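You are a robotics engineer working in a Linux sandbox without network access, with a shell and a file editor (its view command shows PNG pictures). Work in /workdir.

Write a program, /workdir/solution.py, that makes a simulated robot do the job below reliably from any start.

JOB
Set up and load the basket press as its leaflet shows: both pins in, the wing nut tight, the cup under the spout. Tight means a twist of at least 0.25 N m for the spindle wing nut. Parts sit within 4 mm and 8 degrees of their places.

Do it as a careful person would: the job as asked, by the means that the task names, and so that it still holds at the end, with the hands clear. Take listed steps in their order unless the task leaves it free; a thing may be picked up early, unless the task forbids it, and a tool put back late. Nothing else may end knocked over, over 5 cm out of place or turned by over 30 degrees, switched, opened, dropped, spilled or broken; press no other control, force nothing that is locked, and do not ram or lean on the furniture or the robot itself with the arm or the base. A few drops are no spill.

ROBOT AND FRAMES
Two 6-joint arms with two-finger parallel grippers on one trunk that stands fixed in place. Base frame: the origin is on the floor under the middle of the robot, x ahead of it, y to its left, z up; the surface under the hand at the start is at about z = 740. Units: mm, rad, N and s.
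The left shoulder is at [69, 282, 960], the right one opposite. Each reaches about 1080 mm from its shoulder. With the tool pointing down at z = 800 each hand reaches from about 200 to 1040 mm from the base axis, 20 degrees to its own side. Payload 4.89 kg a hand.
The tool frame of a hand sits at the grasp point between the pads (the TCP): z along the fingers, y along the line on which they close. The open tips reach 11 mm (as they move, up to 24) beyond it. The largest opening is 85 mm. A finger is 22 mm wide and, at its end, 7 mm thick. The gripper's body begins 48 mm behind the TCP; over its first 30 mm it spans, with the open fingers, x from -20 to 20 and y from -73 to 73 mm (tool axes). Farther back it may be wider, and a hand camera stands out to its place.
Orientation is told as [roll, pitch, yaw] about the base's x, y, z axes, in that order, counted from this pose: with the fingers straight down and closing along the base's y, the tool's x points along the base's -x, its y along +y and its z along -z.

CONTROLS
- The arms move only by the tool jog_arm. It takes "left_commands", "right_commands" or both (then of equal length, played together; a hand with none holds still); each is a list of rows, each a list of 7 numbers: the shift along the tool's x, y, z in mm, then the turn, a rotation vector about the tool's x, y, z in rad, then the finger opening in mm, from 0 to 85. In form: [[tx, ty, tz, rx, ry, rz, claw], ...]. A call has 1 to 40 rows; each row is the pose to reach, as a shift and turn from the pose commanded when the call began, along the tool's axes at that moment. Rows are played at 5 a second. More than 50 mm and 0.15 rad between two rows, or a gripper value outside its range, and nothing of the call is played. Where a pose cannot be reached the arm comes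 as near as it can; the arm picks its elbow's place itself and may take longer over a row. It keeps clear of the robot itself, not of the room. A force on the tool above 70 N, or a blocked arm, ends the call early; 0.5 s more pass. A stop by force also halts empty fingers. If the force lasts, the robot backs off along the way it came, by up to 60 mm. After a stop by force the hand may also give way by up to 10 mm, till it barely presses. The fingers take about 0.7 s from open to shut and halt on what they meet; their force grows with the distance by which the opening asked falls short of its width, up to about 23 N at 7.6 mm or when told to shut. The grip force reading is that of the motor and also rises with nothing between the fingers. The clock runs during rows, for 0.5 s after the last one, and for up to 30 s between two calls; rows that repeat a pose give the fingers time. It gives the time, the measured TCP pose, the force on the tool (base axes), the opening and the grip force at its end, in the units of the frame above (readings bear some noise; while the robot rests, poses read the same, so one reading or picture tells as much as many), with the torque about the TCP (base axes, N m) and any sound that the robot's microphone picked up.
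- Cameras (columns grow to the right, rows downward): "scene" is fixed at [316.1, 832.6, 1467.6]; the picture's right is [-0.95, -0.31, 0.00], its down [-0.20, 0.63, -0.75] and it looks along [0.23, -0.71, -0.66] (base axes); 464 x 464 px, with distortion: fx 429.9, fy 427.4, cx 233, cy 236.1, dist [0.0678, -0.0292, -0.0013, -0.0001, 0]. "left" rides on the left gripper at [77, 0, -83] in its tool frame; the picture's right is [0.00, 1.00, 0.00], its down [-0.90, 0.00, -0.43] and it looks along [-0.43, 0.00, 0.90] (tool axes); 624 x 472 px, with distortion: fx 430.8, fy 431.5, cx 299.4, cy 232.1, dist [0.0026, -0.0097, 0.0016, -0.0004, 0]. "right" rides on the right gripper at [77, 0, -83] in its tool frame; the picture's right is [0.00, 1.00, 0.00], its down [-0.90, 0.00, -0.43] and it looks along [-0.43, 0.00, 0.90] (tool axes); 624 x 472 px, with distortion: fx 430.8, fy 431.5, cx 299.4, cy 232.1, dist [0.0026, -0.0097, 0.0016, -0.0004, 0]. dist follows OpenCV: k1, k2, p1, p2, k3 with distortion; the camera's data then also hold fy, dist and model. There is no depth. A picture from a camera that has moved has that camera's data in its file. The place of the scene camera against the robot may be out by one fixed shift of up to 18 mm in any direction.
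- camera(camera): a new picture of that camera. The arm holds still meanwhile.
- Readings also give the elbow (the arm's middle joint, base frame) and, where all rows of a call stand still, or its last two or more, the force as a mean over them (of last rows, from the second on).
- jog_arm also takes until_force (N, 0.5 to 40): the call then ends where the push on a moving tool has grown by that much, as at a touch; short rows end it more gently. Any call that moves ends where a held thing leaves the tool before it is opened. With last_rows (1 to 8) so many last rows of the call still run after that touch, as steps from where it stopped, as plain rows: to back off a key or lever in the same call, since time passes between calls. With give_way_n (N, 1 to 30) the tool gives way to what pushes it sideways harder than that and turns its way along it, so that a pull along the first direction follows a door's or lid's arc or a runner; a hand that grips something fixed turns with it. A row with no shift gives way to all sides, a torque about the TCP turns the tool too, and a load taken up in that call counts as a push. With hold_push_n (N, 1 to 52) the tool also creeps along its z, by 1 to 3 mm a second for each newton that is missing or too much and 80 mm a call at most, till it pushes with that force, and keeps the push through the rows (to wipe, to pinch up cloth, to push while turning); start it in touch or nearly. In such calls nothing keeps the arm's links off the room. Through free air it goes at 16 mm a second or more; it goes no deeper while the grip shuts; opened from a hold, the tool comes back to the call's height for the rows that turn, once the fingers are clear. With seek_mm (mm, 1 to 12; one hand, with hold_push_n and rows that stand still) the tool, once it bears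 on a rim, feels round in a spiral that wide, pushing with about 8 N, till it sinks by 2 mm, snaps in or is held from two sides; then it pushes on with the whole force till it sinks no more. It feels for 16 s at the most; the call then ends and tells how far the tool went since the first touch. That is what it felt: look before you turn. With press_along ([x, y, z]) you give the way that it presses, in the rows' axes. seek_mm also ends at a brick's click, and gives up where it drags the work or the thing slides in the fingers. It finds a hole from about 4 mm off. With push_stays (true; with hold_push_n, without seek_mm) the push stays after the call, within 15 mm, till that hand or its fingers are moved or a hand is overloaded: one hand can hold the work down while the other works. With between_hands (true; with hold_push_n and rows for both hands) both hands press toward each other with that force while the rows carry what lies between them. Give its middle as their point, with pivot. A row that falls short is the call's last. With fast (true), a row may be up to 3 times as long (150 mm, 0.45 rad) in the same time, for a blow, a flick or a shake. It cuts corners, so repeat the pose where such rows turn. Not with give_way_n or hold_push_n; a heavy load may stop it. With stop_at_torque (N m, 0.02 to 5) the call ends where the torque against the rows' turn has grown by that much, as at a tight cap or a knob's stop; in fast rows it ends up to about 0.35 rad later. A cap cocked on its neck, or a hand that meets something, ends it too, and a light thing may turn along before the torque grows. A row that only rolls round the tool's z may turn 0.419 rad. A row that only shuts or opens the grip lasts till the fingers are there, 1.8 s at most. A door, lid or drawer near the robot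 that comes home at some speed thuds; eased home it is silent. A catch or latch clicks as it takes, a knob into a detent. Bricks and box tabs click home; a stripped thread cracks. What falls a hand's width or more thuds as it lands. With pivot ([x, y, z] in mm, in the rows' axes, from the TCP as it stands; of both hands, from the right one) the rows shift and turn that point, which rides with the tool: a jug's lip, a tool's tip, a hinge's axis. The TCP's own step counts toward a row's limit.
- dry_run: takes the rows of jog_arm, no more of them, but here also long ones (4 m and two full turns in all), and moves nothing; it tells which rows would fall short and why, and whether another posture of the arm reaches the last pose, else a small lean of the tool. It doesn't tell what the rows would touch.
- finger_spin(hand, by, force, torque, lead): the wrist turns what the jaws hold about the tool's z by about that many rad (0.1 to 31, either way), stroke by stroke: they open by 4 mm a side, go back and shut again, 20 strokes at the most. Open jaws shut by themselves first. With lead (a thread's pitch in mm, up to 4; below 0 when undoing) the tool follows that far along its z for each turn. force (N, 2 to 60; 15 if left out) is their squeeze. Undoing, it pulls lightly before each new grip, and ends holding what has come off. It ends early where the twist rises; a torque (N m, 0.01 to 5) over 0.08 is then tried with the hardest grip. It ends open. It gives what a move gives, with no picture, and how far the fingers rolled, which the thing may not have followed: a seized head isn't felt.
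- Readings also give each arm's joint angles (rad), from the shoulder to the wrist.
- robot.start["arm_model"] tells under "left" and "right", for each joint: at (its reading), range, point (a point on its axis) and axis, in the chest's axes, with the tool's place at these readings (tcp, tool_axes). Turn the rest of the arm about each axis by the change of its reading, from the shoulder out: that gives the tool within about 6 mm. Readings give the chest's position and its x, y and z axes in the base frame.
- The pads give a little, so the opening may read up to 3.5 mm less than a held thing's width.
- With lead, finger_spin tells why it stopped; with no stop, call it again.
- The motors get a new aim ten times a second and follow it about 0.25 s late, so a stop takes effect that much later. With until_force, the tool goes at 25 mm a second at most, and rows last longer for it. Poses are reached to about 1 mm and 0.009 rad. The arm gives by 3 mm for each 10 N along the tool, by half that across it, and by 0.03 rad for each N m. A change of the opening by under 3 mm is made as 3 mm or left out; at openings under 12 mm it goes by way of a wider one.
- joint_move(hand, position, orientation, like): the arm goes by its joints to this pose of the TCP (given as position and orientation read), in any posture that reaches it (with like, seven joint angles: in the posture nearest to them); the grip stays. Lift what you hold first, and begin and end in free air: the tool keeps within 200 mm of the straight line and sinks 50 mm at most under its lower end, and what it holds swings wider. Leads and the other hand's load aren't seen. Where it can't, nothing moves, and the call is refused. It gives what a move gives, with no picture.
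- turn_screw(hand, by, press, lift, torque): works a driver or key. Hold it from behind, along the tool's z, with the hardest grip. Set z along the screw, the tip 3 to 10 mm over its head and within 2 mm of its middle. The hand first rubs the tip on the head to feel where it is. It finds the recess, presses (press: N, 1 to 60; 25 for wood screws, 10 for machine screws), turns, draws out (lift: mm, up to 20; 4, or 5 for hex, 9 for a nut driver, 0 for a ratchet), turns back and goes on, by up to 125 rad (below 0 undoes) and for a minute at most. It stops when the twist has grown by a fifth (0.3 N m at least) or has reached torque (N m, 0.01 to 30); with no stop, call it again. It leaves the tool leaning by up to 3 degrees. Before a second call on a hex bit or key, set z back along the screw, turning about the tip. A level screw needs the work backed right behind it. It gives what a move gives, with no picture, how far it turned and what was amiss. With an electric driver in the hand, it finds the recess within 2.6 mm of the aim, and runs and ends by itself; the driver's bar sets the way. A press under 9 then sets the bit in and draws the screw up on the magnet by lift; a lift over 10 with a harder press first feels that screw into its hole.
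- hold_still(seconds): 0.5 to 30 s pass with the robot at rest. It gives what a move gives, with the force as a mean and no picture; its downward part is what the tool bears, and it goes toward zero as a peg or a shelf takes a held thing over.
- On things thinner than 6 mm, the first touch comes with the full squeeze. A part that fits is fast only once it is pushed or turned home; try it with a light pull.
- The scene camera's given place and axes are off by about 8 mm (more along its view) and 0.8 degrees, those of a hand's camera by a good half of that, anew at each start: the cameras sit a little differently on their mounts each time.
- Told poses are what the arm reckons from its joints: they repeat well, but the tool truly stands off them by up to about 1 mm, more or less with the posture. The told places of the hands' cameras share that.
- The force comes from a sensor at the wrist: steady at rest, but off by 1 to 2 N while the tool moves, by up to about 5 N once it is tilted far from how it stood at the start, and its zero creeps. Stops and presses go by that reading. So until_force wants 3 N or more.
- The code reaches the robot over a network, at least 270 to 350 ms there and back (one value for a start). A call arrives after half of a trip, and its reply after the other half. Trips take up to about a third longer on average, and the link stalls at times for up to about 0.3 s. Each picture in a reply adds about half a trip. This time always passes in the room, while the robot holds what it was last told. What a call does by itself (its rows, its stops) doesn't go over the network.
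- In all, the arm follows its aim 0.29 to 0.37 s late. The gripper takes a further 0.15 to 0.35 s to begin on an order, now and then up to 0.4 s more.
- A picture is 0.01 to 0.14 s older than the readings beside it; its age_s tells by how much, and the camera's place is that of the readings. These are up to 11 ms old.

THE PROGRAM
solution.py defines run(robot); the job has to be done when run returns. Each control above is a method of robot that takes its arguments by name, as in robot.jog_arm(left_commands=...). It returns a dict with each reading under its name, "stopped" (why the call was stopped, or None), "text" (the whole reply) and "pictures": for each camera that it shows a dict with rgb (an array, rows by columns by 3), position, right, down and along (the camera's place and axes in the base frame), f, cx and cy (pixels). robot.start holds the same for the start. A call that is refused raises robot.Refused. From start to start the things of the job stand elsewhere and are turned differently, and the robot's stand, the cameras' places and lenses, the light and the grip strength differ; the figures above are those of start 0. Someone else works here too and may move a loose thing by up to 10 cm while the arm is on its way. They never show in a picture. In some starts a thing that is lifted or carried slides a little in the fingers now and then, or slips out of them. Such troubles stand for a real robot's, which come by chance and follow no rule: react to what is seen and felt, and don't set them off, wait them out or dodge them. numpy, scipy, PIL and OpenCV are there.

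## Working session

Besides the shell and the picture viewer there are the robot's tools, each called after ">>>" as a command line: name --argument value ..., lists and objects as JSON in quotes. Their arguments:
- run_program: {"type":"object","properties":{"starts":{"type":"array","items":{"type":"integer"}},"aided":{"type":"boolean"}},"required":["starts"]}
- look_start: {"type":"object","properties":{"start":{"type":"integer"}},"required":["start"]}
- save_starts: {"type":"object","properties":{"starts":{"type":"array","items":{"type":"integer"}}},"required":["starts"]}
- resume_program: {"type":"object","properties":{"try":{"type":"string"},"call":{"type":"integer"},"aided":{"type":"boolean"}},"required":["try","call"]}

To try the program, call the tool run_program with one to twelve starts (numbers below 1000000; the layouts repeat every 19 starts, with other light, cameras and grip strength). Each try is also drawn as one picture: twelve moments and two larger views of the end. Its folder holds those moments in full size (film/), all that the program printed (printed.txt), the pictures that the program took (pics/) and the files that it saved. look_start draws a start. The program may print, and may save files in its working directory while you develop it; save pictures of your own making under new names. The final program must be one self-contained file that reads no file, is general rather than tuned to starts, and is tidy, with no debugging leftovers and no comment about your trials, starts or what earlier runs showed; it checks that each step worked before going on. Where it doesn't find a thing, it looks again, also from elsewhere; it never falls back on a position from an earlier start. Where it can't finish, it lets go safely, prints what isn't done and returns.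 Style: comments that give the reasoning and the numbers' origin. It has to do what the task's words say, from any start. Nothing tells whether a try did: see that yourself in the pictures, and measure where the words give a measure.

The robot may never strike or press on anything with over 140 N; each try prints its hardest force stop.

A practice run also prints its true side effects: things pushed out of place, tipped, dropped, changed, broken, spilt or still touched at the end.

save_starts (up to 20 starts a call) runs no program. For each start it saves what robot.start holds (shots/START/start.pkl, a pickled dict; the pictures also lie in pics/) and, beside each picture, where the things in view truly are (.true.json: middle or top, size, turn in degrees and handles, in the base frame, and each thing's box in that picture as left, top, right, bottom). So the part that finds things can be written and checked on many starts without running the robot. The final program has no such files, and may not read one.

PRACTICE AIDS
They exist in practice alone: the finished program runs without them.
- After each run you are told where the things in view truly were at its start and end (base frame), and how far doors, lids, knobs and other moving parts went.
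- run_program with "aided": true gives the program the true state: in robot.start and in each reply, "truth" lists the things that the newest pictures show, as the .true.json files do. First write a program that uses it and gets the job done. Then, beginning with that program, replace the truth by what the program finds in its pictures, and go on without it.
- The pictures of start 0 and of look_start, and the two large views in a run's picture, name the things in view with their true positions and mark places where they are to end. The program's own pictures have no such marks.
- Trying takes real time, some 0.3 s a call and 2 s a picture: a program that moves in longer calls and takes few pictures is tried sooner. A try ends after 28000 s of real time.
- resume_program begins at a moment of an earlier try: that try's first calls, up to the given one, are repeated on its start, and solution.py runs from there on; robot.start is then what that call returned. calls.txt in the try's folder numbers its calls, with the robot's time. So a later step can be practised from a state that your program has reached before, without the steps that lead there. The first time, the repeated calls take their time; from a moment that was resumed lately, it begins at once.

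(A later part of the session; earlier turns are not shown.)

>>> run_program --starts '[0,1,2,3,4,5,6,7,8,9]' --aided true

```text
start 0: the program ran to its end; ended at 46 s after 24 calls; force stops 0; side effects: none; picture: runs/007_start0/film.png
truly, at the start (base frame, mm): black-hooped basket half middle [758.0, 398.0, 776.0], turned -54.0 degrees; silver-hooped basket half middle [613.0, 275.0, 776.0], turned 85.0 degrees; basket pin middle [798.0, -198.0, 747.0], turned -80.0 degrees; mash bag middle [494.0, 274.0, 766.0], turned -139.0 degrees; half-moon board middle [517.0, -110.0, 747.0], turned -90.0 degrees; press block middle [364.0, 52.0, 753.0], turned 55.0 degrees; basket pin middle [496.0, -271.0, 747.0], turned 52.0 degrees; mash bag middle [405.0, 446.0, 766.0], turned 180.0 degrees; half-moon board middle [409.0, -186.0, 747.0], turned -22.0 degrees; press block middle [436.0, -92.0, 753.0], turned 141.0 degrees; thrust plate middle [603.0, -199.0, 751.0], turned -15.0 degrees; must cup middle [576.0, 452.0, 761.0], turned 137.0 degrees; spindle wing nut middle [638.0, -101.0, 752.0], turned -62.0 degrees
truly, at the end (base frame, mm): black-hooped basket half middle [758.0, 398.0, 776.0], turned -54.0 degrees; silver-hooped basket half middle [613.0, 275.0, 776.0], turned 85.0 degrees; mash bag middle [494.0, 274.0, 766.0], turned -139.0 degrees; half-moon board middle [517.0, -110.0, 747.0], turned -90.0 degrees; press block middle [364.0, 52.0, 753.0], turned 55.0 degrees; basket pin middle [496.0, -271.0, 747.0], turned 52.0 degrees; mash bag middle [405.0, 446.0, 766.0], turned 180.0 degrees; half-moon board middle [409.0, -186.0, 747.0], turned -22.0 degrees; press block middle [436.0, -92.0, 753.0], turned 141.0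 degrees; thrust plate middle [603.0, -199.0, 751.0], turned -15.0 degrees; must cup middle [576.0, 452.0, 761.0], turned 137.0 degrees; spindle wing nut middle [638.0, -101.0, 752.0], turned -62.0 degrees; siphon leaflet middle [571.0, -560.0, 873.0], turned 90.0 degrees; thrust collar middle [495.0, 525.0, 744.0], turned -90.0 degrees; thrust collar middle [577.0, 525.0, 744.0], turned -90.0 degrees; filter plate middle [475.0, 650.0, 746.0], turned -90.0 degrees

start 1: the program ran to its end; ended at 45 s after 24 calls; force stops 0; side effects: none; picture: runs/007_start1/film.png
truly, at the start (base frame, mm): black-hooped basket half middle [704.0, 279.0, 776.0], turned 89.0 degrees; silver-hooped basket half middle [556.0, 144.0, 776.0], turned 165.0 degrees; basket pin middle [751.0, -79.0, 747.0], turned -137.0 degrees; mash bag middle [396.0, 89.0, 766.0], turned -62.0 degrees; half-moon board middle [418.0, -214.0, 747.0], turned 25.0 degrees; press block middle [477.0, -407.0, 753.0], turned -108.0 degrees; basket pin middle [658.0, -322.0, 747.0], turned 145.0 degrees; mash bag middle [530.0, 275.0, 766.0], turned -73.0 degrees; half-moon board middle [407.0, -66.0, 747.0], turned 39.0 degrees; press block middle [404.0, -294.0, 753.0], turned -82.0 degrees; thrust plate middle [588.0, -310.0, 751.0], turned -2.0 degrees; must cup middle [385.0, 268.0, 761.0], turned -30.0 degrees; spindle wing nut middle [803.0, -351.0, 752.0], turned 42.0 degrees; pin block middle [715.0, -355.0, 751.0], turned -90.0 degrees; press leaflet middle [879.0, -40.0, 873.0], turned -90.0 degrees; siphon leaflet middle [571.0, -660.0, 873.0], turned 90.0 degrees
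truly, at the end (base frame, mm): black-hooped basket half middle [704.0, 279.0, 776.0], turned 89.0 degrees; silver-hooped basket half middle [556.0, 144.0, 776.0], turned 165.0 degrees; basket pin middle [751.0, -79.0, 747.0], turned -137.0 degrees; mash bag middle [396.0, 89.0, 766.0], turned -62.0 degrees; half-moon board middle [418.0, -214.0, 747.0], turned 25.0 degrees; press block middle [477.0, -407.0, 753.0], turned -108.0 degrees; basket pin middle [658.0, -322.0, 747.0], turned 145.0 degrees; mash bag middle [530.0, 275.0, 766.0], turned -73.0 degrees; half-moon board middle [407.0, -66.0, 747.0], turned 39.0 degrees; press block middle [404.0, -294.0, 753.0], turned -82.0 degrees; thrust plate middle [588.0, -310.0, 751.0], turned -2.0 degrees; must cup middle [385.0, 268.0, 761.0], turned -30.0 degrees; spindle wing nut middle [803.0, -351.0, 752.0], turned 42.0 degrees; siphon leaflet middle [571.0, -660.0, 873.0], turned 90.0 degrees; filter plate middle [475.0, 550.0, 746.0], turned -90.0 degrees; thrust collar middle [495.0, 425.0, 744.0], turned -90.0 degrees

start 2: the program ran to its end; ended at 45 s after 24 calls; force stops 0; side effects: none; picture: runs/007_start2/film.png
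truly, at the start (base frame, mm): black-hooped basket half middle [709.0, -287.0, 776.0], turned 91.0 degrees; silver-hooped basket half middle [808.0, -275.0, 776.0], turned -89.0 degrees; basket pin middle [908.0, 146.0, 747.0], turned -115.0 degrees; mash bag middle [886.0, -267.0, 766.0], turned 89.0 degrees; half-moon board middle [979.0, -188.0, 747.0], turned 117.0 degrees; press block middle [730.0, 85.0, 753.0], turned -137.0 degrees; basket pin middle [798.0, 295.0, 747.0], turned 30.0 degrees; mash bag middle [965.0, -405.0, 766.0], turned 29.0 degrees; half-moon board middle [1047.0, 39.0, 747.0], turned -94.0 degrees; press block middle [780.0, 185.0, 753.0], turned -28.0 degrees; thrust plate middle [1030.0, 178.0, 751.0], turned 34.0 degrees; must cup middle [755.0, -425.0, 761.0], turned 136.0 degrees; spindle wing nut middle [597.0, 312.0, 752.0], turned 34.0 degrees; press leaflet middle [539.0, -58.0, 873.0], turned 88.0 degrees; cork ring middle [530.0, 435.0, 749.0], turned 90.0 degrees; pin block middle [685.0, 255.0, 751.0], turned 90.0 degrees
truly, at the end (base frame, mm): black-hooped basket half middle [709.0, -287.0, 776.0], turned 91.0 degrees; silver-hooped basket half middle [808.0, -275.0, 776.0], turned -89.0 degrees; basket pin middle [908.0, 146.0, 747.0], turned -115.0 degrees; mash bag middle [886.0, -267.0, 766.0], turned 89.0 degrees; half-moon board middle [979.0, -188.0, 747.0], turned 117.0 degrees; press block middle [730.0, 85.0, 753.0], turned -137.0 degrees; basket pin middle [798.0, 295.0, 747.0], turned 30.0 degrees; mash bag middle [965.0, -405.0, 766.0], turned 29.0 degrees; half-moon board middle [1047.0, 39.0, 747.0], turned -94.0 degrees; press block middle [780.0, 185.0, 753.0], turned -28.0 degrees; thrust plate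 middle [1030.0, 178.0, 751.0], turned 34.0 degrees; must cup middle [755.0, -425.0, 761.0], turned 136.0 degrees; spindle wing nut middle [597.0, 312.0, 752.0], turned 34.0 degrees; finial nut middle [510.0, 530.0, 757.0], turned 90.0 degrees; cork ring middle [530.0, 435.0, 749.0], turned 90.0 degrees; iron vine leaf middle [510.0, 625.0, 746.0], turned -90.0 degrees

start 3: the program ran to its end; ended at 47 s after 24 calls; force stops 0; side effects: none; picture: runs/007_start3/film.png
truly, at the start (base frame, mm): black-hooped basket half middle [710.0, 289.0, 776.0], turned -89.0 degrees; silver-hooped basket half middle [533.0, 288.0, 776.0], turned 116.0 degrees; basket pin middle [835.0, -265.0, 747.0], turned -126.0 degrees; mash bag middle [409.0, 196.0, 766.0], turned 99.0 degrees; half-moon board middle [658.0, -96.0, 747.0], turned -35.0 degrees; press block middle [450.0, 78.0, 753.0], turned 0.0 degrees; basket pin middle [535.0, -111.0, 747.0], turned -167.0 degrees; mash bag middle [336.0, 462.0, 766.0], turned -68.0 degrees; half-moon board middle [414.0, -173.0, 747.0], turned 24.0 degrees; press block middle [419.0, -29.0, 753.0], turned -20.0 degrees; thrust plate middle [543.0, -199.0, 751.0], turned -107.0 degrees; must cup middle [561.0, 500.0, 761.0], turned 62.0 degrees; spindle wing nut middle [895.0, -111.0, 752.0], turned 87.0 degrees; star nut middle [639.0, 575.0, 750.0], turned -90.0 degrees; thrust collar middle [577.0, 575.0, 744.0], turned -90.0 degrees; press leaflet middle [860.0, 162.0, 873.0], turned -89.0 degrees
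truly, at the end (base frame, mm): black-hooped basket half middle [710.0, 289.0, 776.0], turned -89.0 degrees; silver-hooped basket half middle [533.0, 288.0, 776.0], turned 116.0 degrees; basket pin middle [835.0, -265.0, 747.0], turned -126.0 degrees; mash bag middle [409.0, 196.0, 766.0], turned 99.0 degrees; half-moon board middle [658.0, -96.0, 747.0], turned -35.0 degrees; press block middle [450.0, 78.0, 753.0], turned 0.0 degrees; basket pin middle [535.0, -111.0, 747.0], turned -167.0 degrees; mash bag middle [336.0, 462.0, 766.0], turned -68.0 degrees; half-moon board middle [414.0, -173.0, 747.0], turned 24.0 degrees; press block middle [419.0, -29.0, 753.0], turned -20.0 degrees; thrust plate middle [543.0, -199.0, 751.0], turned -107.0 degrees; must cup middle [561.0, 500.0, 761.0], turned 62.0 degrees; spindle wing nut middle [895.0, -111.0, 752.0], turned 87.0 degrees; siphon leaflet middle [571.0, -510.0, 873.0], turned 90.0 degrees; thrust collar middle [495.0, 575.0, 744.0], turned -90.0 degrees

start 4: the program ran to its end; ended at 46 s after 24 calls; force stops 0; side effects: none; picture: runs/007_start4/film.png
truly, at the start (base frame, mm): black-hooped basket half middle [738.0, 351.0, 776.0], turned 48.0 degrees; silver-hooped basket half middle [591.0, 252.0, 776.0], turned 99.0 degrees; basket pin middle [500.0, -277.0, 747.0], turned -87.0 degrees; mash bag middle [461.0, 135.0, 766.0], turned -156.0 degrees; half-moon board middle [423.0, -69.0, 747.0], turned 12.0 degrees; press block middle [610.0, -208.0, 753.0], turned 152.0 degrees; basket pin middle [672.0, -194.0, 747.0], turned 16.0 degrees; mash bag middle [444.0, 391.0, 766.0], turned -133.0 degrees; half-moon board middle [456.0, -179.0, 747.0], turned 9.0 degrees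; press block middle [399.0, 32.0, 753.0], turned -59.0 degrees; thrust plate middle [377.0, -310.0, 751.0], turned -170.0 degrees; must cup middle [554.0, 420.0, 761.0], turned 85.0 degrees; spindle wing nut middle [784.0, -416.0, 752.0], turned -174.0 degrees; pin block middle [715.0, -305.0, 751.0], turned -90.0 degrees; siphon leaflet middle [571.0, -610.0, 873.0], turned 90.0 degrees
truly, at the end (base frame, mm): black-hooped basket half middle [738.0, 351.0, 776.0], turned 48.0 degrees; silver-hooped basket half middle [591.0, 252.0, 776.0], turned 99.0 degrees; basket pin middle [500.0, -277.0, 747.0], turned -87.0 degrees; mash bag middle [461.0, 135.0, 766.0], turned -156.0 degrees; half-moon board middle [423.0, -69.0, 747.0], turned 12.0 degrees; press block middle [610.0, -208.0, 753.0], turned 152.0 degrees; basket pin middle [672.0, -194.0, 747.0], turned 16.0 degrees; mash bag middle [444.0, 391.0, 766.0], turned -133.0 degrees; half-moon board middle [456.0, -179.0, 747.0], turned 9.0 degrees; press block middle [399.0, 32.0, 753.0], turned -59.0 degrees; thrust plate middle [377.0, -310.0, 751.0], turned -170.0 degrees; must cup middle [554.0, 420.0, 761.0], turned 85.0 degrees; spindle wing nut middle [784.0, -416.0, 752.0], turned -174.0 degrees; siphon leaflet middle [571.0, -610.0, 873.0], turned 90.0 degrees; thrust collar middle [495.0, 475.0, 744.0], turned -90.0 degrees; filter plate middle [475.0, 600.0, 746.0], turned -90.0 degrees

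start 5: the program ran to its end; ended at 45 s after 24 calls; force stops 0; side effects: none; picture: runs/007_start5/film.png
truly, at the start (base frame, mm): black-hooped basket half middle [902.0, 182.0, 776.0], turned -91.0 degrees; silver-hooped basket half middle [804.0, 161.0, 776.0], turned 89.0 degrees; basket pin middle [925.0, -478.0, 747.0], turned -149.0 degrees; mash bag middle [662.0, 130.0, 766.0], turned -62.0 degrees; half-moon board middle [638.0, -33.0, 747.0], turned -17.0 degrees; press block middle [753.0, -264.0, 753.0], turned 173.0 degrees; basket pin middle [851.0, -191.0, 747.0], turned -82.0 degrees; mash bag middle [719.0, 272.0, 766.0], turned -99.0 degrees; half-moon board middle [625.0, -339.0, 747.0], turned -10.0 degrees; press block middle [641.0, -194.0, 753.0], turned 144.0 degrees; thrust plate middle [826.0, -375.0, 751.0], turned -63.0 degrees; must cup middle [642.0, 270.0, 761.0], turned 78.0 degrees; spindle wing nut middle [814.0, -258.0, 752.0], turned -132.0 degrees; thrust collar middle [695.0, 425.0, 744.0], turned -90.0 degrees
truly, at the end (base frame, mm): black-hooped basket half middle [902.0, 182.0, 776.0], turned -91.0 degrees; silver-hooped basket half middle [804.0, 161.0, 776.0], turned 89.0 degrees; basket pin middle [925.0, -478.0, 747.0], turned -149.0 degrees; mash bag middle [662.0, 130.0, 766.0], turned -62.0 degrees; half-moon board middle [638.0, -33.0, 747.0], turned -17.0 degrees; press block middle [753.0, -264.0, 753.0], turned 173.0 degrees; basket pin middle [851.0, -191.0, 747.0], turned -82.0 degrees; mash bag middle [719.0, 272.0, 766.0], turned -99.0 degrees; half-moon board middle [625.0, -339.0, 747.0], turned -10.0 degrees; press block middle [641.0, -194.0, 753.0], turned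 144.0 degrees; thrust plate middle [826.0, -375.0, 751.0], turned -63.0 degrees; must cup middle [642.0, 270.0, 761.0], turned 78.0 degrees; spindle wing nut middle [814.0, -258.0, 752.0], turned -132.0 degrees

start 6: the program ran to its end; ended at 48 s after 24 calls; force stops 0; side effects: none; picture: runs/007_start6/film.png
truly, at the start (base frame, mm): black-hooped basket half middle [715.0, 215.0, 776.0], turned -88.0 degrees; silver-hooped basket half middle [592.0, 245.0, 776.0], turned 116.0 degrees; basket pin middle [650.0, -207.0, 747.0], turned -31.0 degrees; mash bag middle [411.0, 145.0, 766.0], turned 15.0 degrees; half-moon board middle [374.0, -189.0, 747.0], turned 11.0 degrees; press block middle [663.0, -139.0, 753.0], turned 90.0 degrees; basket pin middle [680.0, -109.0, 747.0], turned -103.0 degrees; mash bag middle [465.0, 257.0, 766.0], turned 116.0 degrees; half-moon board middle [475.0, -310.0, 747.0], turned 101.0 degrees; press block middle [352.0, 54.0, 753.0], turned -55.0 degrees; thrust plate middle [853.0, -321.0, 751.0], turned 152.0 degrees; must cup middle [780.0, 405.0, 761.0], turned -171.0 degrees; spindle wing nut middle [553.0, -188.0, 752.0], turned -64.0 degrees; star nut middle [639.0, 475.0, 750.0], turned -90.0 degrees; press leaflet middle [870.0, 14.0, 873.0], turned -91.0 degrees; thrust collar middle [577.0, 475.0, 744.0], turned -90.0 degrees
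truly, at the end (base frame, mm): black-hooped basket half middle [715.0, 215.0, 776.0], turned -88.0 degrees; silver-hooped basket half middle [592.0, 245.0, 776.0], turned 116.0 degrees; basket pin middle [650.0, -207.0, 747.0], turned -31.0 degrees; mash bag middle [411.0, 145.0, 766.0], turned 15.0 degrees; half-moon board middle [374.0, -189.0, 747.0], turned 11.0 degrees; press block middle [663.0, -139.0, 753.0], turned 90.0 degrees; basket pin middle [680.0, -109.0, 747.0], turned -103.0 degrees; mash bag middle [465.0, 257.0, 766.0], turned 116.0 degrees; half-moon board middle [475.0, -310.0, 747.0], turned 101.0 degrees; press block middle [352.0, 54.0, 753.0], turned -55.0 degrees; thrust plate middle [853.0, -321.0, 751.0], turned 152.0 degrees; must cup middle [780.0, 405.0, 761.0], turned -171.0 degrees; spindle wing nut middle [553.0, -188.0, 752.0], turned -64.0 degrees; siphon leaflet middle [571.0, -610.0, 873.0], turned 90.0 degrees; thrust collar middle [495.0, 475.0, 744.0], turned -90.0 degrees; filter plate middle [475.0, 600.0, 746.0], turned -90.0 degrees

start 7: the program ran to its end; ended at 45 s after 24 calls; force stops 0; side effects: none; picture: runs/007_start7/film.png
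truly, at the start (base frame, mm): black-hooped basket half middle [663.0, 368.0, 776.0], turned -15.0 degrees; silver-hooped basket half middle [592.0, 210.0, 776.0], turned 138.0 degrees; basket pin middle [704.0, -344.0, 747.0], turned 171.0 degrees; mash bag middle [417.0, 171.0, 766.0], turned -60.0 degrees; half-moon board middle [412.0, -15.0, 747.0], turned 74.0 degrees; press block middle [806.0, -354.0, 753.0], turned -108.0 degrees; basket pin middle [559.0, -142.0, 747.0], turned -86.0 degrees; mash bag middle [410.0, 327.0, 766.0], turned -85.0 degrees; half-moon board middle [368.0, -206.0, 747.0], turned 146.0 degrees; press block middle [571.0, -287.0, 753.0], turned -55.0 degrees; thrust plate middle [687.0, -82.0, 751.0], turned -134.0 degrees; must cup middle [521.0, 357.0, 761.0], turned 38.0 degrees; spindle wing nut middle [822.0, -233.0, 752.0], turned -143.0 degrees; pin block middle [715.0, -255.0, 751.0], turned -90.0 degrees; siphon leaflet middle [571.0, -560.0, 873.0], turned 90.0 degrees
truly, at the end (base frame, mm): black-hooped basket half middle [663.0, 368.0, 776.0], turned -15.0 degrees; silver-hooped basket half middle [592.0, 210.0, 776.0], turned 138.0 degrees; basket pin middle [704.0, -344.0, 747.0], turned 171.0 degrees; mash bag middle [417.0, 171.0, 766.0], turned -60.0 degrees; half-moon board middle [412.0, -15.0, 747.0], turned 74.0 degrees; press block middle [806.0, -354.0, 753.0], turned -108.0 degrees; basket pin middle [559.0, -142.0, 747.0], turned -86.0 degrees; mash bag middle [410.0, 327.0, 766.0], turned -85.0 degrees; half-moon board middle [368.0, -206.0, 747.0], turned 146.0 degrees; press block middle [571.0, -287.0, 753.0], turned -55.0 degrees; thrust plate middle [687.0, -82.0, 751.0], turned -134.0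 degrees; must cup middle [521.0, 357.0, 761.0], turned 38.0 degrees; spindle wing nut middle [822.0, -233.0, 752.0], turned -143.0 degrees; siphon leaflet middle [571.0, -560.0, 873.0], turned 90.0 degrees; thrust collar middle [495.0, 525.0, 744.0], turned -90.0 degrees; thrust collar middle [577.0, 525.0, 744.0], turned -90.0 degrees

start 8: the program ran to its end; ended at 45 s after 24 calls; force stops 0; side effects: none; picture: runs/007_start8/film.png
truly, at the start (base frame, mm): black-hooped basket half middle [718.0, 295.0, 776.0], turned -92.0 degrees; silver-hooped basket half middle [567.0, 341.0, 776.0], turned -95.0 degrees; basket pin middle [712.0, -60.0, 747.0], turned 119.0 degrees; mash bag middle [430.0, 347.0, 766.0], turned -137.0 degrees; half-moon board middle [431.0, 238.0, 747.0], turned -9.0 degrees; press block middle [454.0, 41.0, 753.0], turned -10.0 degrees; basket pin middle [758.0, -293.0, 747.0], turned 91.0 degrees; mash bag middle [392.0, 509.0, 766.0], turned -4.0 degrees; half-moon board middle [322.0, -73.0, 747.0], turned 86.0 degrees; press block middle [824.0, -301.0, 753.0], turned 169.0 degrees; thrust plate middle [380.0, 65.0, 751.0], turned -89.0 degrees; must cup middle [643.0, 480.0, 761.0], turned -109.0 degrees; spindle wing nut middle [597.0, -148.0, 752.0], turned 109.0 degrees; siphon leaflet middle [571.0, -510.0, 873.0], turned 90.0 degrees; pin block middle [715.0, -205.0, 751.0], turned -90.0 degrees
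truly, at the end (base frame, mm): black-hooped basket half middle [718.0, 295.0, 776.0], turned -92.0 degrees; silver-hooped basket half middle [567.0, 341.0, 776.0], turned -95.0 degrees; basket pin middle [712.0, -60.0, 747.0], turned 119.0 degrees; mash bag middle [430.0, 347.0, 766.0], turned -137.0 degrees; half-moon board middle [431.0, 238.0, 747.0], turned -9.0 degrees; press block middle [454.0, 41.0, 753.0], turned -10.0 degrees; basket pin middle [758.0, -293.0, 747.0], turned 91.0 degrees; mash bag middle [392.0, 509.0, 766.0], turned -4.0 degrees; half-moon board middle [322.0, -73.0, 747.0], turned 86.0 degrees; press block middle [824.0, -301.0, 753.0], turned 169.0 degrees; thrust plate middle [380.0, 65.0, 751.0], turned -89.0 degrees; must cup middle [643.0, 480.0, 761.0], turned -109.0 degrees; spindle wing nut middle [597.0, -148.0, 752.0], turned 109.0 degrees; siphon leaflet middle [571.0, -510.0, 873.0], turned 90.0 degrees; thrust collar middle [495.0, 575.0, 744.0], turned -90.0 degrees; thrust collar middle [577.0, 575.0, 744.0], turned -90.0 degrees

start 9: the program ran to its end; ended at 44 s after 24 calls; force stops 0; side effects: none; picture: runs/007_start9/film.png
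truly, at the start (base frame, mm): black-hooped basket half middle [698.0, 323.0, 776.0], turned -91.0 degrees; silver-hooped basket half middle [364.0, 429.0, 776.0], turned -40.0 degrees; basket pin middle [537.0, -16.0, 747.0], turned 78.0 degrees; mash bag middle [579.0, 302.0, 766.0], turned -120.0 degrees; half-moon board middle [426.0, 259.0, 747.0], turned -58.0 degrees; press block middle [396.0, -11.0, 753.0], turned -120.0 degrees; basket pin middle [818.0, -183.0, 747.0], turned -49.0 degrees; mash bag middle [540.0, 466.0, 766.0], turned -94.0 degrees; half-moon board middle [600.0, -190.0, 747.0], turned 26.0 degrees; press block middle [650.0, -95.0, 753.0], turned -108.0 degrees; thrust plate middle [807.0, -293.0, 751.0], turned -126.0 degrees; must cup middle [759.0, 465.0, 761.0], turned -94.0 degrees; spindle wing nut middle [500.0, -113.0, 752.0], turned -179.0 degrees
truly, at the end (base frame, mm): black-hooped basket half middle [698.0, 323.0, 776.0], turned -91.0 degrees; silver-hooped basket half middle [364.0, 429.0, 776.0], turned -40.0 degrees; basket pin middle [537.0, -16.0, 747.0], turned 78.0 degrees; mash bag middle [579.0, 302.0, 766.0], turned -120.0 degrees; half-moon board middle [426.0, 259.0, 747.0], turned -58.0 degrees; press block middle [396.0, -11.0, 753.0], turned -120.0 degrees; basket pin middle [818.0, -183.0, 747.0], turned -49.0 degrees; mash bag middle [540.0, 466.0, 766.0], turned -94.0 degrees; half-moon board middle [600.0, -190.0, 747.0], turned 26.0 degrees; press block middle [650.0, -95.0, 753.0], turned -108.0 degrees; thrust plate middle [807.0, -293.0, 751.0], turned -126.0 degrees; must cup middle [759.0, 465.0, 761.0], turned -94.0 degrees; spindle wing nut middle [500.0, -113.0, 752.0], turned -179.0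 degrees; siphon leaflet middle [571.0, -510.0, 873.0], turned 90.0 degrees; thrust collar middle [495.0, 575.0, 744.0], turned -90.0 degrees; thrust collar middle [577.0, 575.0, 744.0], turned -90.0 degrees
```

```bash
ls /workdir/runs
```

```text
002_start2
003_start0
004_start0
005_start0
006_start0
007_start0
007_start1
007_start2
007_start3
007_start4
007_start5
007_start6
007_start7
007_start8
007_start9
```

```bash
cd /workdir; ls; ls src dev runs view | head -150; wc -l src/*
```

```text
dev
pics
runs
shots
solution.py
src
start0
view
dev:
cal0.pkl
cal1.pkl
e1.py
e2.py
e3.py
fake.py
grip.py
lib0.py
log.pkl
log0.pkl
log1.pkl
meas.py
meas2.py
meas3.py
montage.py
shapes_try.py
survey.py
t1.py
tk.py
vis0.py

runs:
002_start2
003_start0
004_start0
005_start0
006_start0
007_start0
007_start1
007_start2
007_start3
007_start4
007_start5
007_start6
007_start7
007_start8
007_start9

src:
a_geom.py
b_shape.py
c_kit.py
d_vision.py
f_body.py
g_arm.py

view:
a.png
d_black.png
d_block.png
d_board.png
d_cup.png
d_nut.png
d_pin.png
d_plate.png
d_silver.png
m.png
m1.png
m2.png
m3.png
m4.png
   81 src/a_geom.py
  141 src/b_shape.py
   59 src/c_kit.py
  195 src/d_vision.py
  122 src/f_body.py
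  226 src/g_arm.py
  824 total
```

```bash
cd /workdir; cat src/a_geom.py src/b_shape.py src/c_kit.py
```

```text
import functools
import heapq
import itertools

import cv2
import numpy as np
from scipy import fft, ndimage
from scipy.spatial.distance import cdist
from scipy.spatial.transform import Rotation

# --------------------------------------------------------------------------------------
# Poses: 4 x 4 matrices, mm and rad.
# --------------------------------------------------------------------------------------
UP = np.array([0.0, 0.0, 1.0])
TOOL_DOWN = np.diag([-1.0, 1.0, -1.0, 1.0])  # the tool's axes at roll = pitch = yaw = 0


def pose(position=(0, 0, 0), turn=(0, 0, 0)):
    """A pose from a position and a rotation vector."""
    T = np.eye(4)
    T[:3, :3] = cv2.Rodrigues(np.array(turn, float))[0]
    T[:3, 3] = position
    return T


def flat(x=0.0, y=0.0, z=0.0, yaw=0.0):
    """An upright pose."""
    return pose((x, y, z), (0, 0, yaw))


def inv(T):
    out = np.eye(4)
    out[:3, :3] = T[:3, :3].T
    out[:3, 3] = -T[:3, :3].T @ T[:3, 3]
    return out


def apply(T, points):
    return np.asarray(points, float) @ T[:3, :3].T + T[:3, 3]


def shifted(T, by):
    """The pose moved along the base's axes."""
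    out = T.copy()
    out[:3, 3] += by
    return out


def turn_of(T):
    return Rotation.from_matrix(T[:3, :3]).as_rotvec()


def yaw_of(T):
    return np.arctan2(T[1, 0] - T[0, 1], T[0, 0] + T[1, 1])


def tilt_of(T):
    return np.arccos(np.clip(T[2, 2], -1, 1))


def wrap(angle, period=2 * np.pi):
    return (angle + period / 2) % period - period / 2


def unit(v):
    v = np.asarray(v, float)
    return v / np.maximum(np.linalg.norm(v, axis=-1, keepdims=True), 1e-9)


def gap(A, B):
    """Distance and angle between two poses."""
    D = inv(A) @ B
    return np.linalg.norm(D[:3, 3]), np.linalg.norm(turn_of(D))


def between(A, B, share):
    """The pose part of the way from A to B: straight line, steady turn."""
    D = inv(A) @ B
    return A @ pose(D[:3, 3] * share, turn_of(D) * share)


# --------------------------------------------------------------------------------------
# Shapes: every thing is a few upright solids, which give both its edges and its bulk.
# --------------------------------------------------------------------------------------
def arc(radius, start, end, centre=(0, 0), count=12):
    angles = np.linspace(start, end, count)
    return np.c_[np.cos(angles), np.sin(angles)] * radius + centre


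def disc(radius, x=0.0, y=0.0):
    count = int(np.clip(1.5 * radius, 20, 72))
    return arc(radius, 0, 2 * np.pi, (x, y), count + 1)[:-1]


def box(x0, x1, y0, y1):
    return np.array([(x0, y0), (x1, y0), (x1, y1), (x0, y1)], float)


def turned(outline, angle):
    c, s = np.cos(angle), np.sin(angle)
    return outline @ np.array([[c, s], [-s, c]])


def inset(outline, by):
    """The outline with every side moved inward."""
    along = unit(np.roll(outline, -1, 0) - outline)
    before = np.roll(along, 1, 0)
    corner = (along + before) / (1 + (along * before).sum(1))[:, None]
    return outline + by * corner[:, ::-1] * (-1, 1)


class Solid:
    """An outline (counter-clockwise) drawn upward through levels, perhaps with a hole.

    A level is a height, or a height and how far the outline is drawn in there.
    edges names the edges that show in a picture: t(op), b(ottom), s(ides).
    """

    def __init__(self, outline, *levels, hole=None, edges="tbs"):
        self.outline, self.hole, self.edges = outline, hole, edges
        self.levels = [level if isinstance(level, tuple) else (level, 0.0) for level in levels]

    def edge_rows(self, step):
        """Per edge point: place, direction, and the normals of the two faces that meet there."""
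        rows = []

        def add(starts, ends, face_a, face_b):
            for a, b, first, second in zip(starts, ends, face_a, face_b):
                count = max(1, int(np.linalg.norm(b - a) / step + 0.37))
                for share in (np.arange(count) + 0.5) / count:
                    rows.append((*(a + share * (b - a)), *unit(b - a), *first, *second))

        for loop in (self.outline, self.hole):
            if loop is None:
                continue
            outer = loop is self.outline
            rings = [np.c_[inset(loop, by) if outer else loop[::-1], np.full(len(loop), z)]
                     for z, by in self.levels]
            cap = np.tile(UP, (len(loop), 1))
            faces = [unit(np.cross(np.roll(low, -1, 0) - low, high - low))
                     for low, high in zip(rings, rings[1:])]
            for k, (ring, below, above) in enumerate(zip(rings, [-cap] + faces, faces + [cap])):
                place = "b" if k == 0 else "t" if k == len(faces) else "s"
                if place in self.edges and (outer or place == "t"):
                    add(ring, np.roll(ring, -1, 0), below, above)
            if outer and "s" in self.edges:
                for low, high, face in zip(rings, rings[1:], faces):
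                    add(low, high, face, np.roll(face, 1, 0))
        return rows


class Shape:
    PAD = 30.0  # the distance maps reach this far round the shape

    def __init__(self, *solids, step=2.0, cell=0.5):
        self.solids, self.cell = solids, cell
        rows = np.array([row for solid in solids for row in solid.edge_rows(step)]).reshape(-1, 12)
        self.points, self.along, self.face_a, self.face_b = np.split(rows, 4, axis=1)
        self.sharp = (self.face_a * self.face_b).sum(1) < 0.6  # faces over 53 degrees apart

        # The bulk: one slab between each two levels, as a map of distances to its outline.
        slabs = [(inset(s.outline, max(a[1], b[1])), s.hole, a[0], b[0])
                 for s in solids for a, b in zip(s.levels, s.levels[1:])]
        self.bottoms, self.tops = np.array([slab[2:] for slab in slabs], float).T
        corners = np.vstack([slab[0] for slab in slabs])
        self.low = np.r_[corners.min(0), self.bottoms.min()]
        self.high = np.r_[corners.max(0), self.tops.max()]
        self.middle = (self.low + self.high) / 2
        self.radius = np.linalg.norm(self.high - self.low) / 2
        self.origin = self.low[:2] - self.PAD
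        size = np.ceil((self.high[:2] + self.PAD - self.origin) / cell).astype(int)
        self.maps = np.empty((*size, len(slabs)), np.float32)
        for k, (outline, hole, _, _) in enumerate(slabs):
            mask = np.zeros(size[::-1], np.uint8)
            for loop, value in ((outline, 1), (hole, 0)):
                if loop is not None:
                    cells = np.round((loop - self.origin) / cell * 16).astype(np.int32)
                    cv2.fillPoly(mask, [cells], value, shift=4)
            outside, inside = (cv2.distanceTransform(m, cv2.DIST_L2, cv2.DIST_MASK_PRECISE)
                               for m in (1 - mask, mask))
            self.maps[..., k] = (outside - np.maximum(inside - 1, 0)).T * cell
        # For sight lines: a bit per slab, by place and by height. The slabs are shrunk a
        # little so that an edge does not hide itself.
        bits = 1 << np.arange(len(slabs))
        heights = np.arange(self.low[2], self.high[2] + cell, cell)[:, None]
        self.place_bits = (self.maps < -0.5 * cell) @ bits
        self.height_bits = ((heights >= self.bottoms) & (heights <= self.tops)) @ bits
        self.height_bits[[0, -1]] = 0

    def distance(self, points):
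        """Distance of points (in the shape's frame) from the bulk; below 0 inside."""
        cells = np.round((points[:, :2] - self.origin) / self.cell).astype(int)
        held = np.clip(cells, 0, np.array(self.maps.shape[:2]) - 1)
        side = self.maps[held[:, 0], held[:, 1]] + np.hypot(*(cells - held).T)[:, None] * self.cell
        height = np.maximum(self.bottoms - points[:, 2:], points[:, 2:] - self.tops)
        outside = np.hypot(np.maximum(side, 0), np.maximum(height, 0))
        return (outside + np.minimum(np.maximum(side, height), 0)).min(1)

    def hides(self, points, eye):
        """Which points the bulk hides from the eye (all in the shape's frame)."""
        length = np.linalg.norm(eye - points, axis=1)
        way = unit(eye - points) + 1e-9
        near, far = (self.low - points) / way, (self.high - points) / way
        enter = np.maximum(np.minimum(near, far).max(1), 2 * self.cell)
        leave = np.minimum(np.maximum(near, far).min(1), length)
        hidden = enter < leave
        if hidden.any():
            enter, leave = enter[hidden, None], leave[hidden, None]
            along = np.minimum(enter + np.arange(0, (leave - enter).max(), 2 * self.cell), leave)
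            samples = points[hidden, None] + way[hidden, None] * along[..., None]
            x, y, z = np.moveaxis((samples - (*self.origin, self.low[2])) / self.cell + 0.5, -1, 0).astype(int)
            hidden[hidden] = (self.place_bits[x, y] & self.height_bits.take(z, mode="clip")).any(1)
        return hidden

    def seen_from(self, eye):
        """Indices of the edge points that show: creases, and the outlines of round faces."""
        way = eye - self.points
        a, b = (way * self.face_a).sum(1) > 0, (way * self.face_b).sum(1) > 0
        index = np.flatnonzero(np.where(self.sharp, a | b, a != b))
        return index[~self.hides(self.points[index], eye)]


# --------------------------------------------------------------------------------------
# The kit, in mm. The sizes were measured by fitting these shapes to close pictures.
# The press's frame lies on the table under the spindle, with x away from the spout.
# --------------------------------------------------------------------------------------
BASE_TOP, FLOOR, POST_TOP, SPINDLE_TOP = 6.0, 65.0, 111.5, 196.0
POST_Y, CUP_X = 77.0, -116.6
HALF_HEIGHT, BAG_HEIGHT, BOARD_HEIGHT, BLOCK_HEIGHT, PLATE_HEIGHT = 72.0, 52.0, 14.0, 26.0, 22.0
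BLACK_LUG_TOP, SILVER_LUG_TOP = 53.5, 61.0
PIN_SHAFT, PIN_HEAD = 32.0, 17.5
RIM = FLOOR + HALF_HEIGHT

PRESS = Shape(
    Solid(box(-146.4, 92.3, -104, 104), 0, BASE_TOP, edges="t"),
    *(Solid(disc(5.4, x, y), BASE_TOP, 11, edges="t") for x in (-135.9, 80.2) for y in (-93, 93)),
    Solid(disc(27.7, -116.9), BASE_TOP, 7.4, hole=disc(24.2, -116.9), edges="t"),
    Solid(np.vstack([arc(72, -2.93, 2.93, count=68), arc(68.9, 2.93, -2.93, count=68)]),
          FLOOR, 74.6, edges="t"),
    Solid(disc(72), FLOOR - 3, FLOOR, edges=""),
    Solid(box(-101.6, -68, -14.6, 14.6), FLOOR - 3, 72, edges="t"),
    *(Solid(disc(7.5, 0, y), BASE_TOP, POST_TOP, hole=disc(3.35, 0, y), edges="ts")
      for y in (-POST_Y, POST_Y)),
    Solid(disc(6.9), FLOOR, SPINDLE_TOP - 4, (SPINDLE_TOP + 0.3, 1.8), edges="ts"),
    step=3.0)


def basket_half(lug_top):
    """Ten staves, two hoops, two lugs; x runs from the basket's axis to the middle stave gap."""
    staves = [Solid(turned(box(53.6, 58.9, -6.55, 6.55), (k - 4.5) * np.pi / 10), 0, 71.6, edges="ts")
              for k in range(10)]
    hoop = np.vstack([arc(60.3, -1.53, 1.53, count=40), arc(58.6, 1.53, -1.53, count=40)])
    lugs = [Solid(disc(8.1, 0, y), lug_top - 6.7, lug_top, hole=disc(3.45, 0, y), edges="tb")
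            for y in (-POST_Y, POST_Y)]
    return Shape(*staves, Solid(hoop, 10.4, 24.4, edges="tb"), Solid(hoop, 47.3, 61.3, edges="tb"), *lugs)


def mirrored(half_outline):
    """A whole outline from its half with y >= 0."""
    upper = np.array(half_outline, float)
    return np.vstack([upper[:-1], upper[:0:-1] * (1, -1)])


BAG = Shape(Solid(
    mirrored([(48, 0), (47.3, 8), (45, 16), (41.3, 23.5), (36, 30.5), (29.5, 36.8), (22, 41.8), (15, 45),
              (9, 45.8), (4.8, 43), (2.6, 37), (1.8, 28), (1.8, 19), (3, 13.5), (6.3, 9), (9.2, 4.5), (10.2, 0)]),
    (0, 4.5), (3, 2), (9, 0.6), 26, (41, 0.3), (46.5, 1.5), (50, 3.6), (BAG_HEIGHT, 6)), step=3.0)
BOARD = Shape(Solid(np.vstack([arc(50.2, -1.553, 1.553, count=40), arc(8.6, 1.466, -1.466, count=10)]),
                    0, BOARD_HEIGHT))
BLOCK = Shape(Solid(box(-36.7, 36.7, -10.7, 10.7), 0, BLOCK_HEIGHT))
PLATE = Shape(Solid(disc(33.9), 0, 8.2, hole=disc(7.9), edges="tb"),
              Solid(disc(16), 8.2, PLATE_HEIGHT, hole=disc(7.9)))
NUT = Shape(Solid(disc(14.2), 0, 22, hole=disc(7.4)),
            Solid(box(13.3, 29.6, -3.8, 3.8), 4.7, 22.8), Solid(box(-29.6, -13.3, -3.8, 3.8), 4.7, 22.8))
CUP = Shape(Solid(disc(24), (0, 2.8), (14, 1.9), (28, 0.9), 41.5, hole=disc(22.5)))
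PIN = Shape(Solid(disc(7), 0, PIN_HEAD),
            Solid(disc(2.9), (-PIN_SHAFT, 1.5), 5 - PIN_SHAFT, 0, edges="bs"), step=1.5, cell=0.25)
PIN_BLOCK = Shape(Solid(box(-45, 0, -18, 18), 0, 22, hole=disc(3.8, -25), edges="t"),
                  Solid(box(0, 45, -18, 18), 0, 22, hole=disc(3.8, 25), edges="t"))
```

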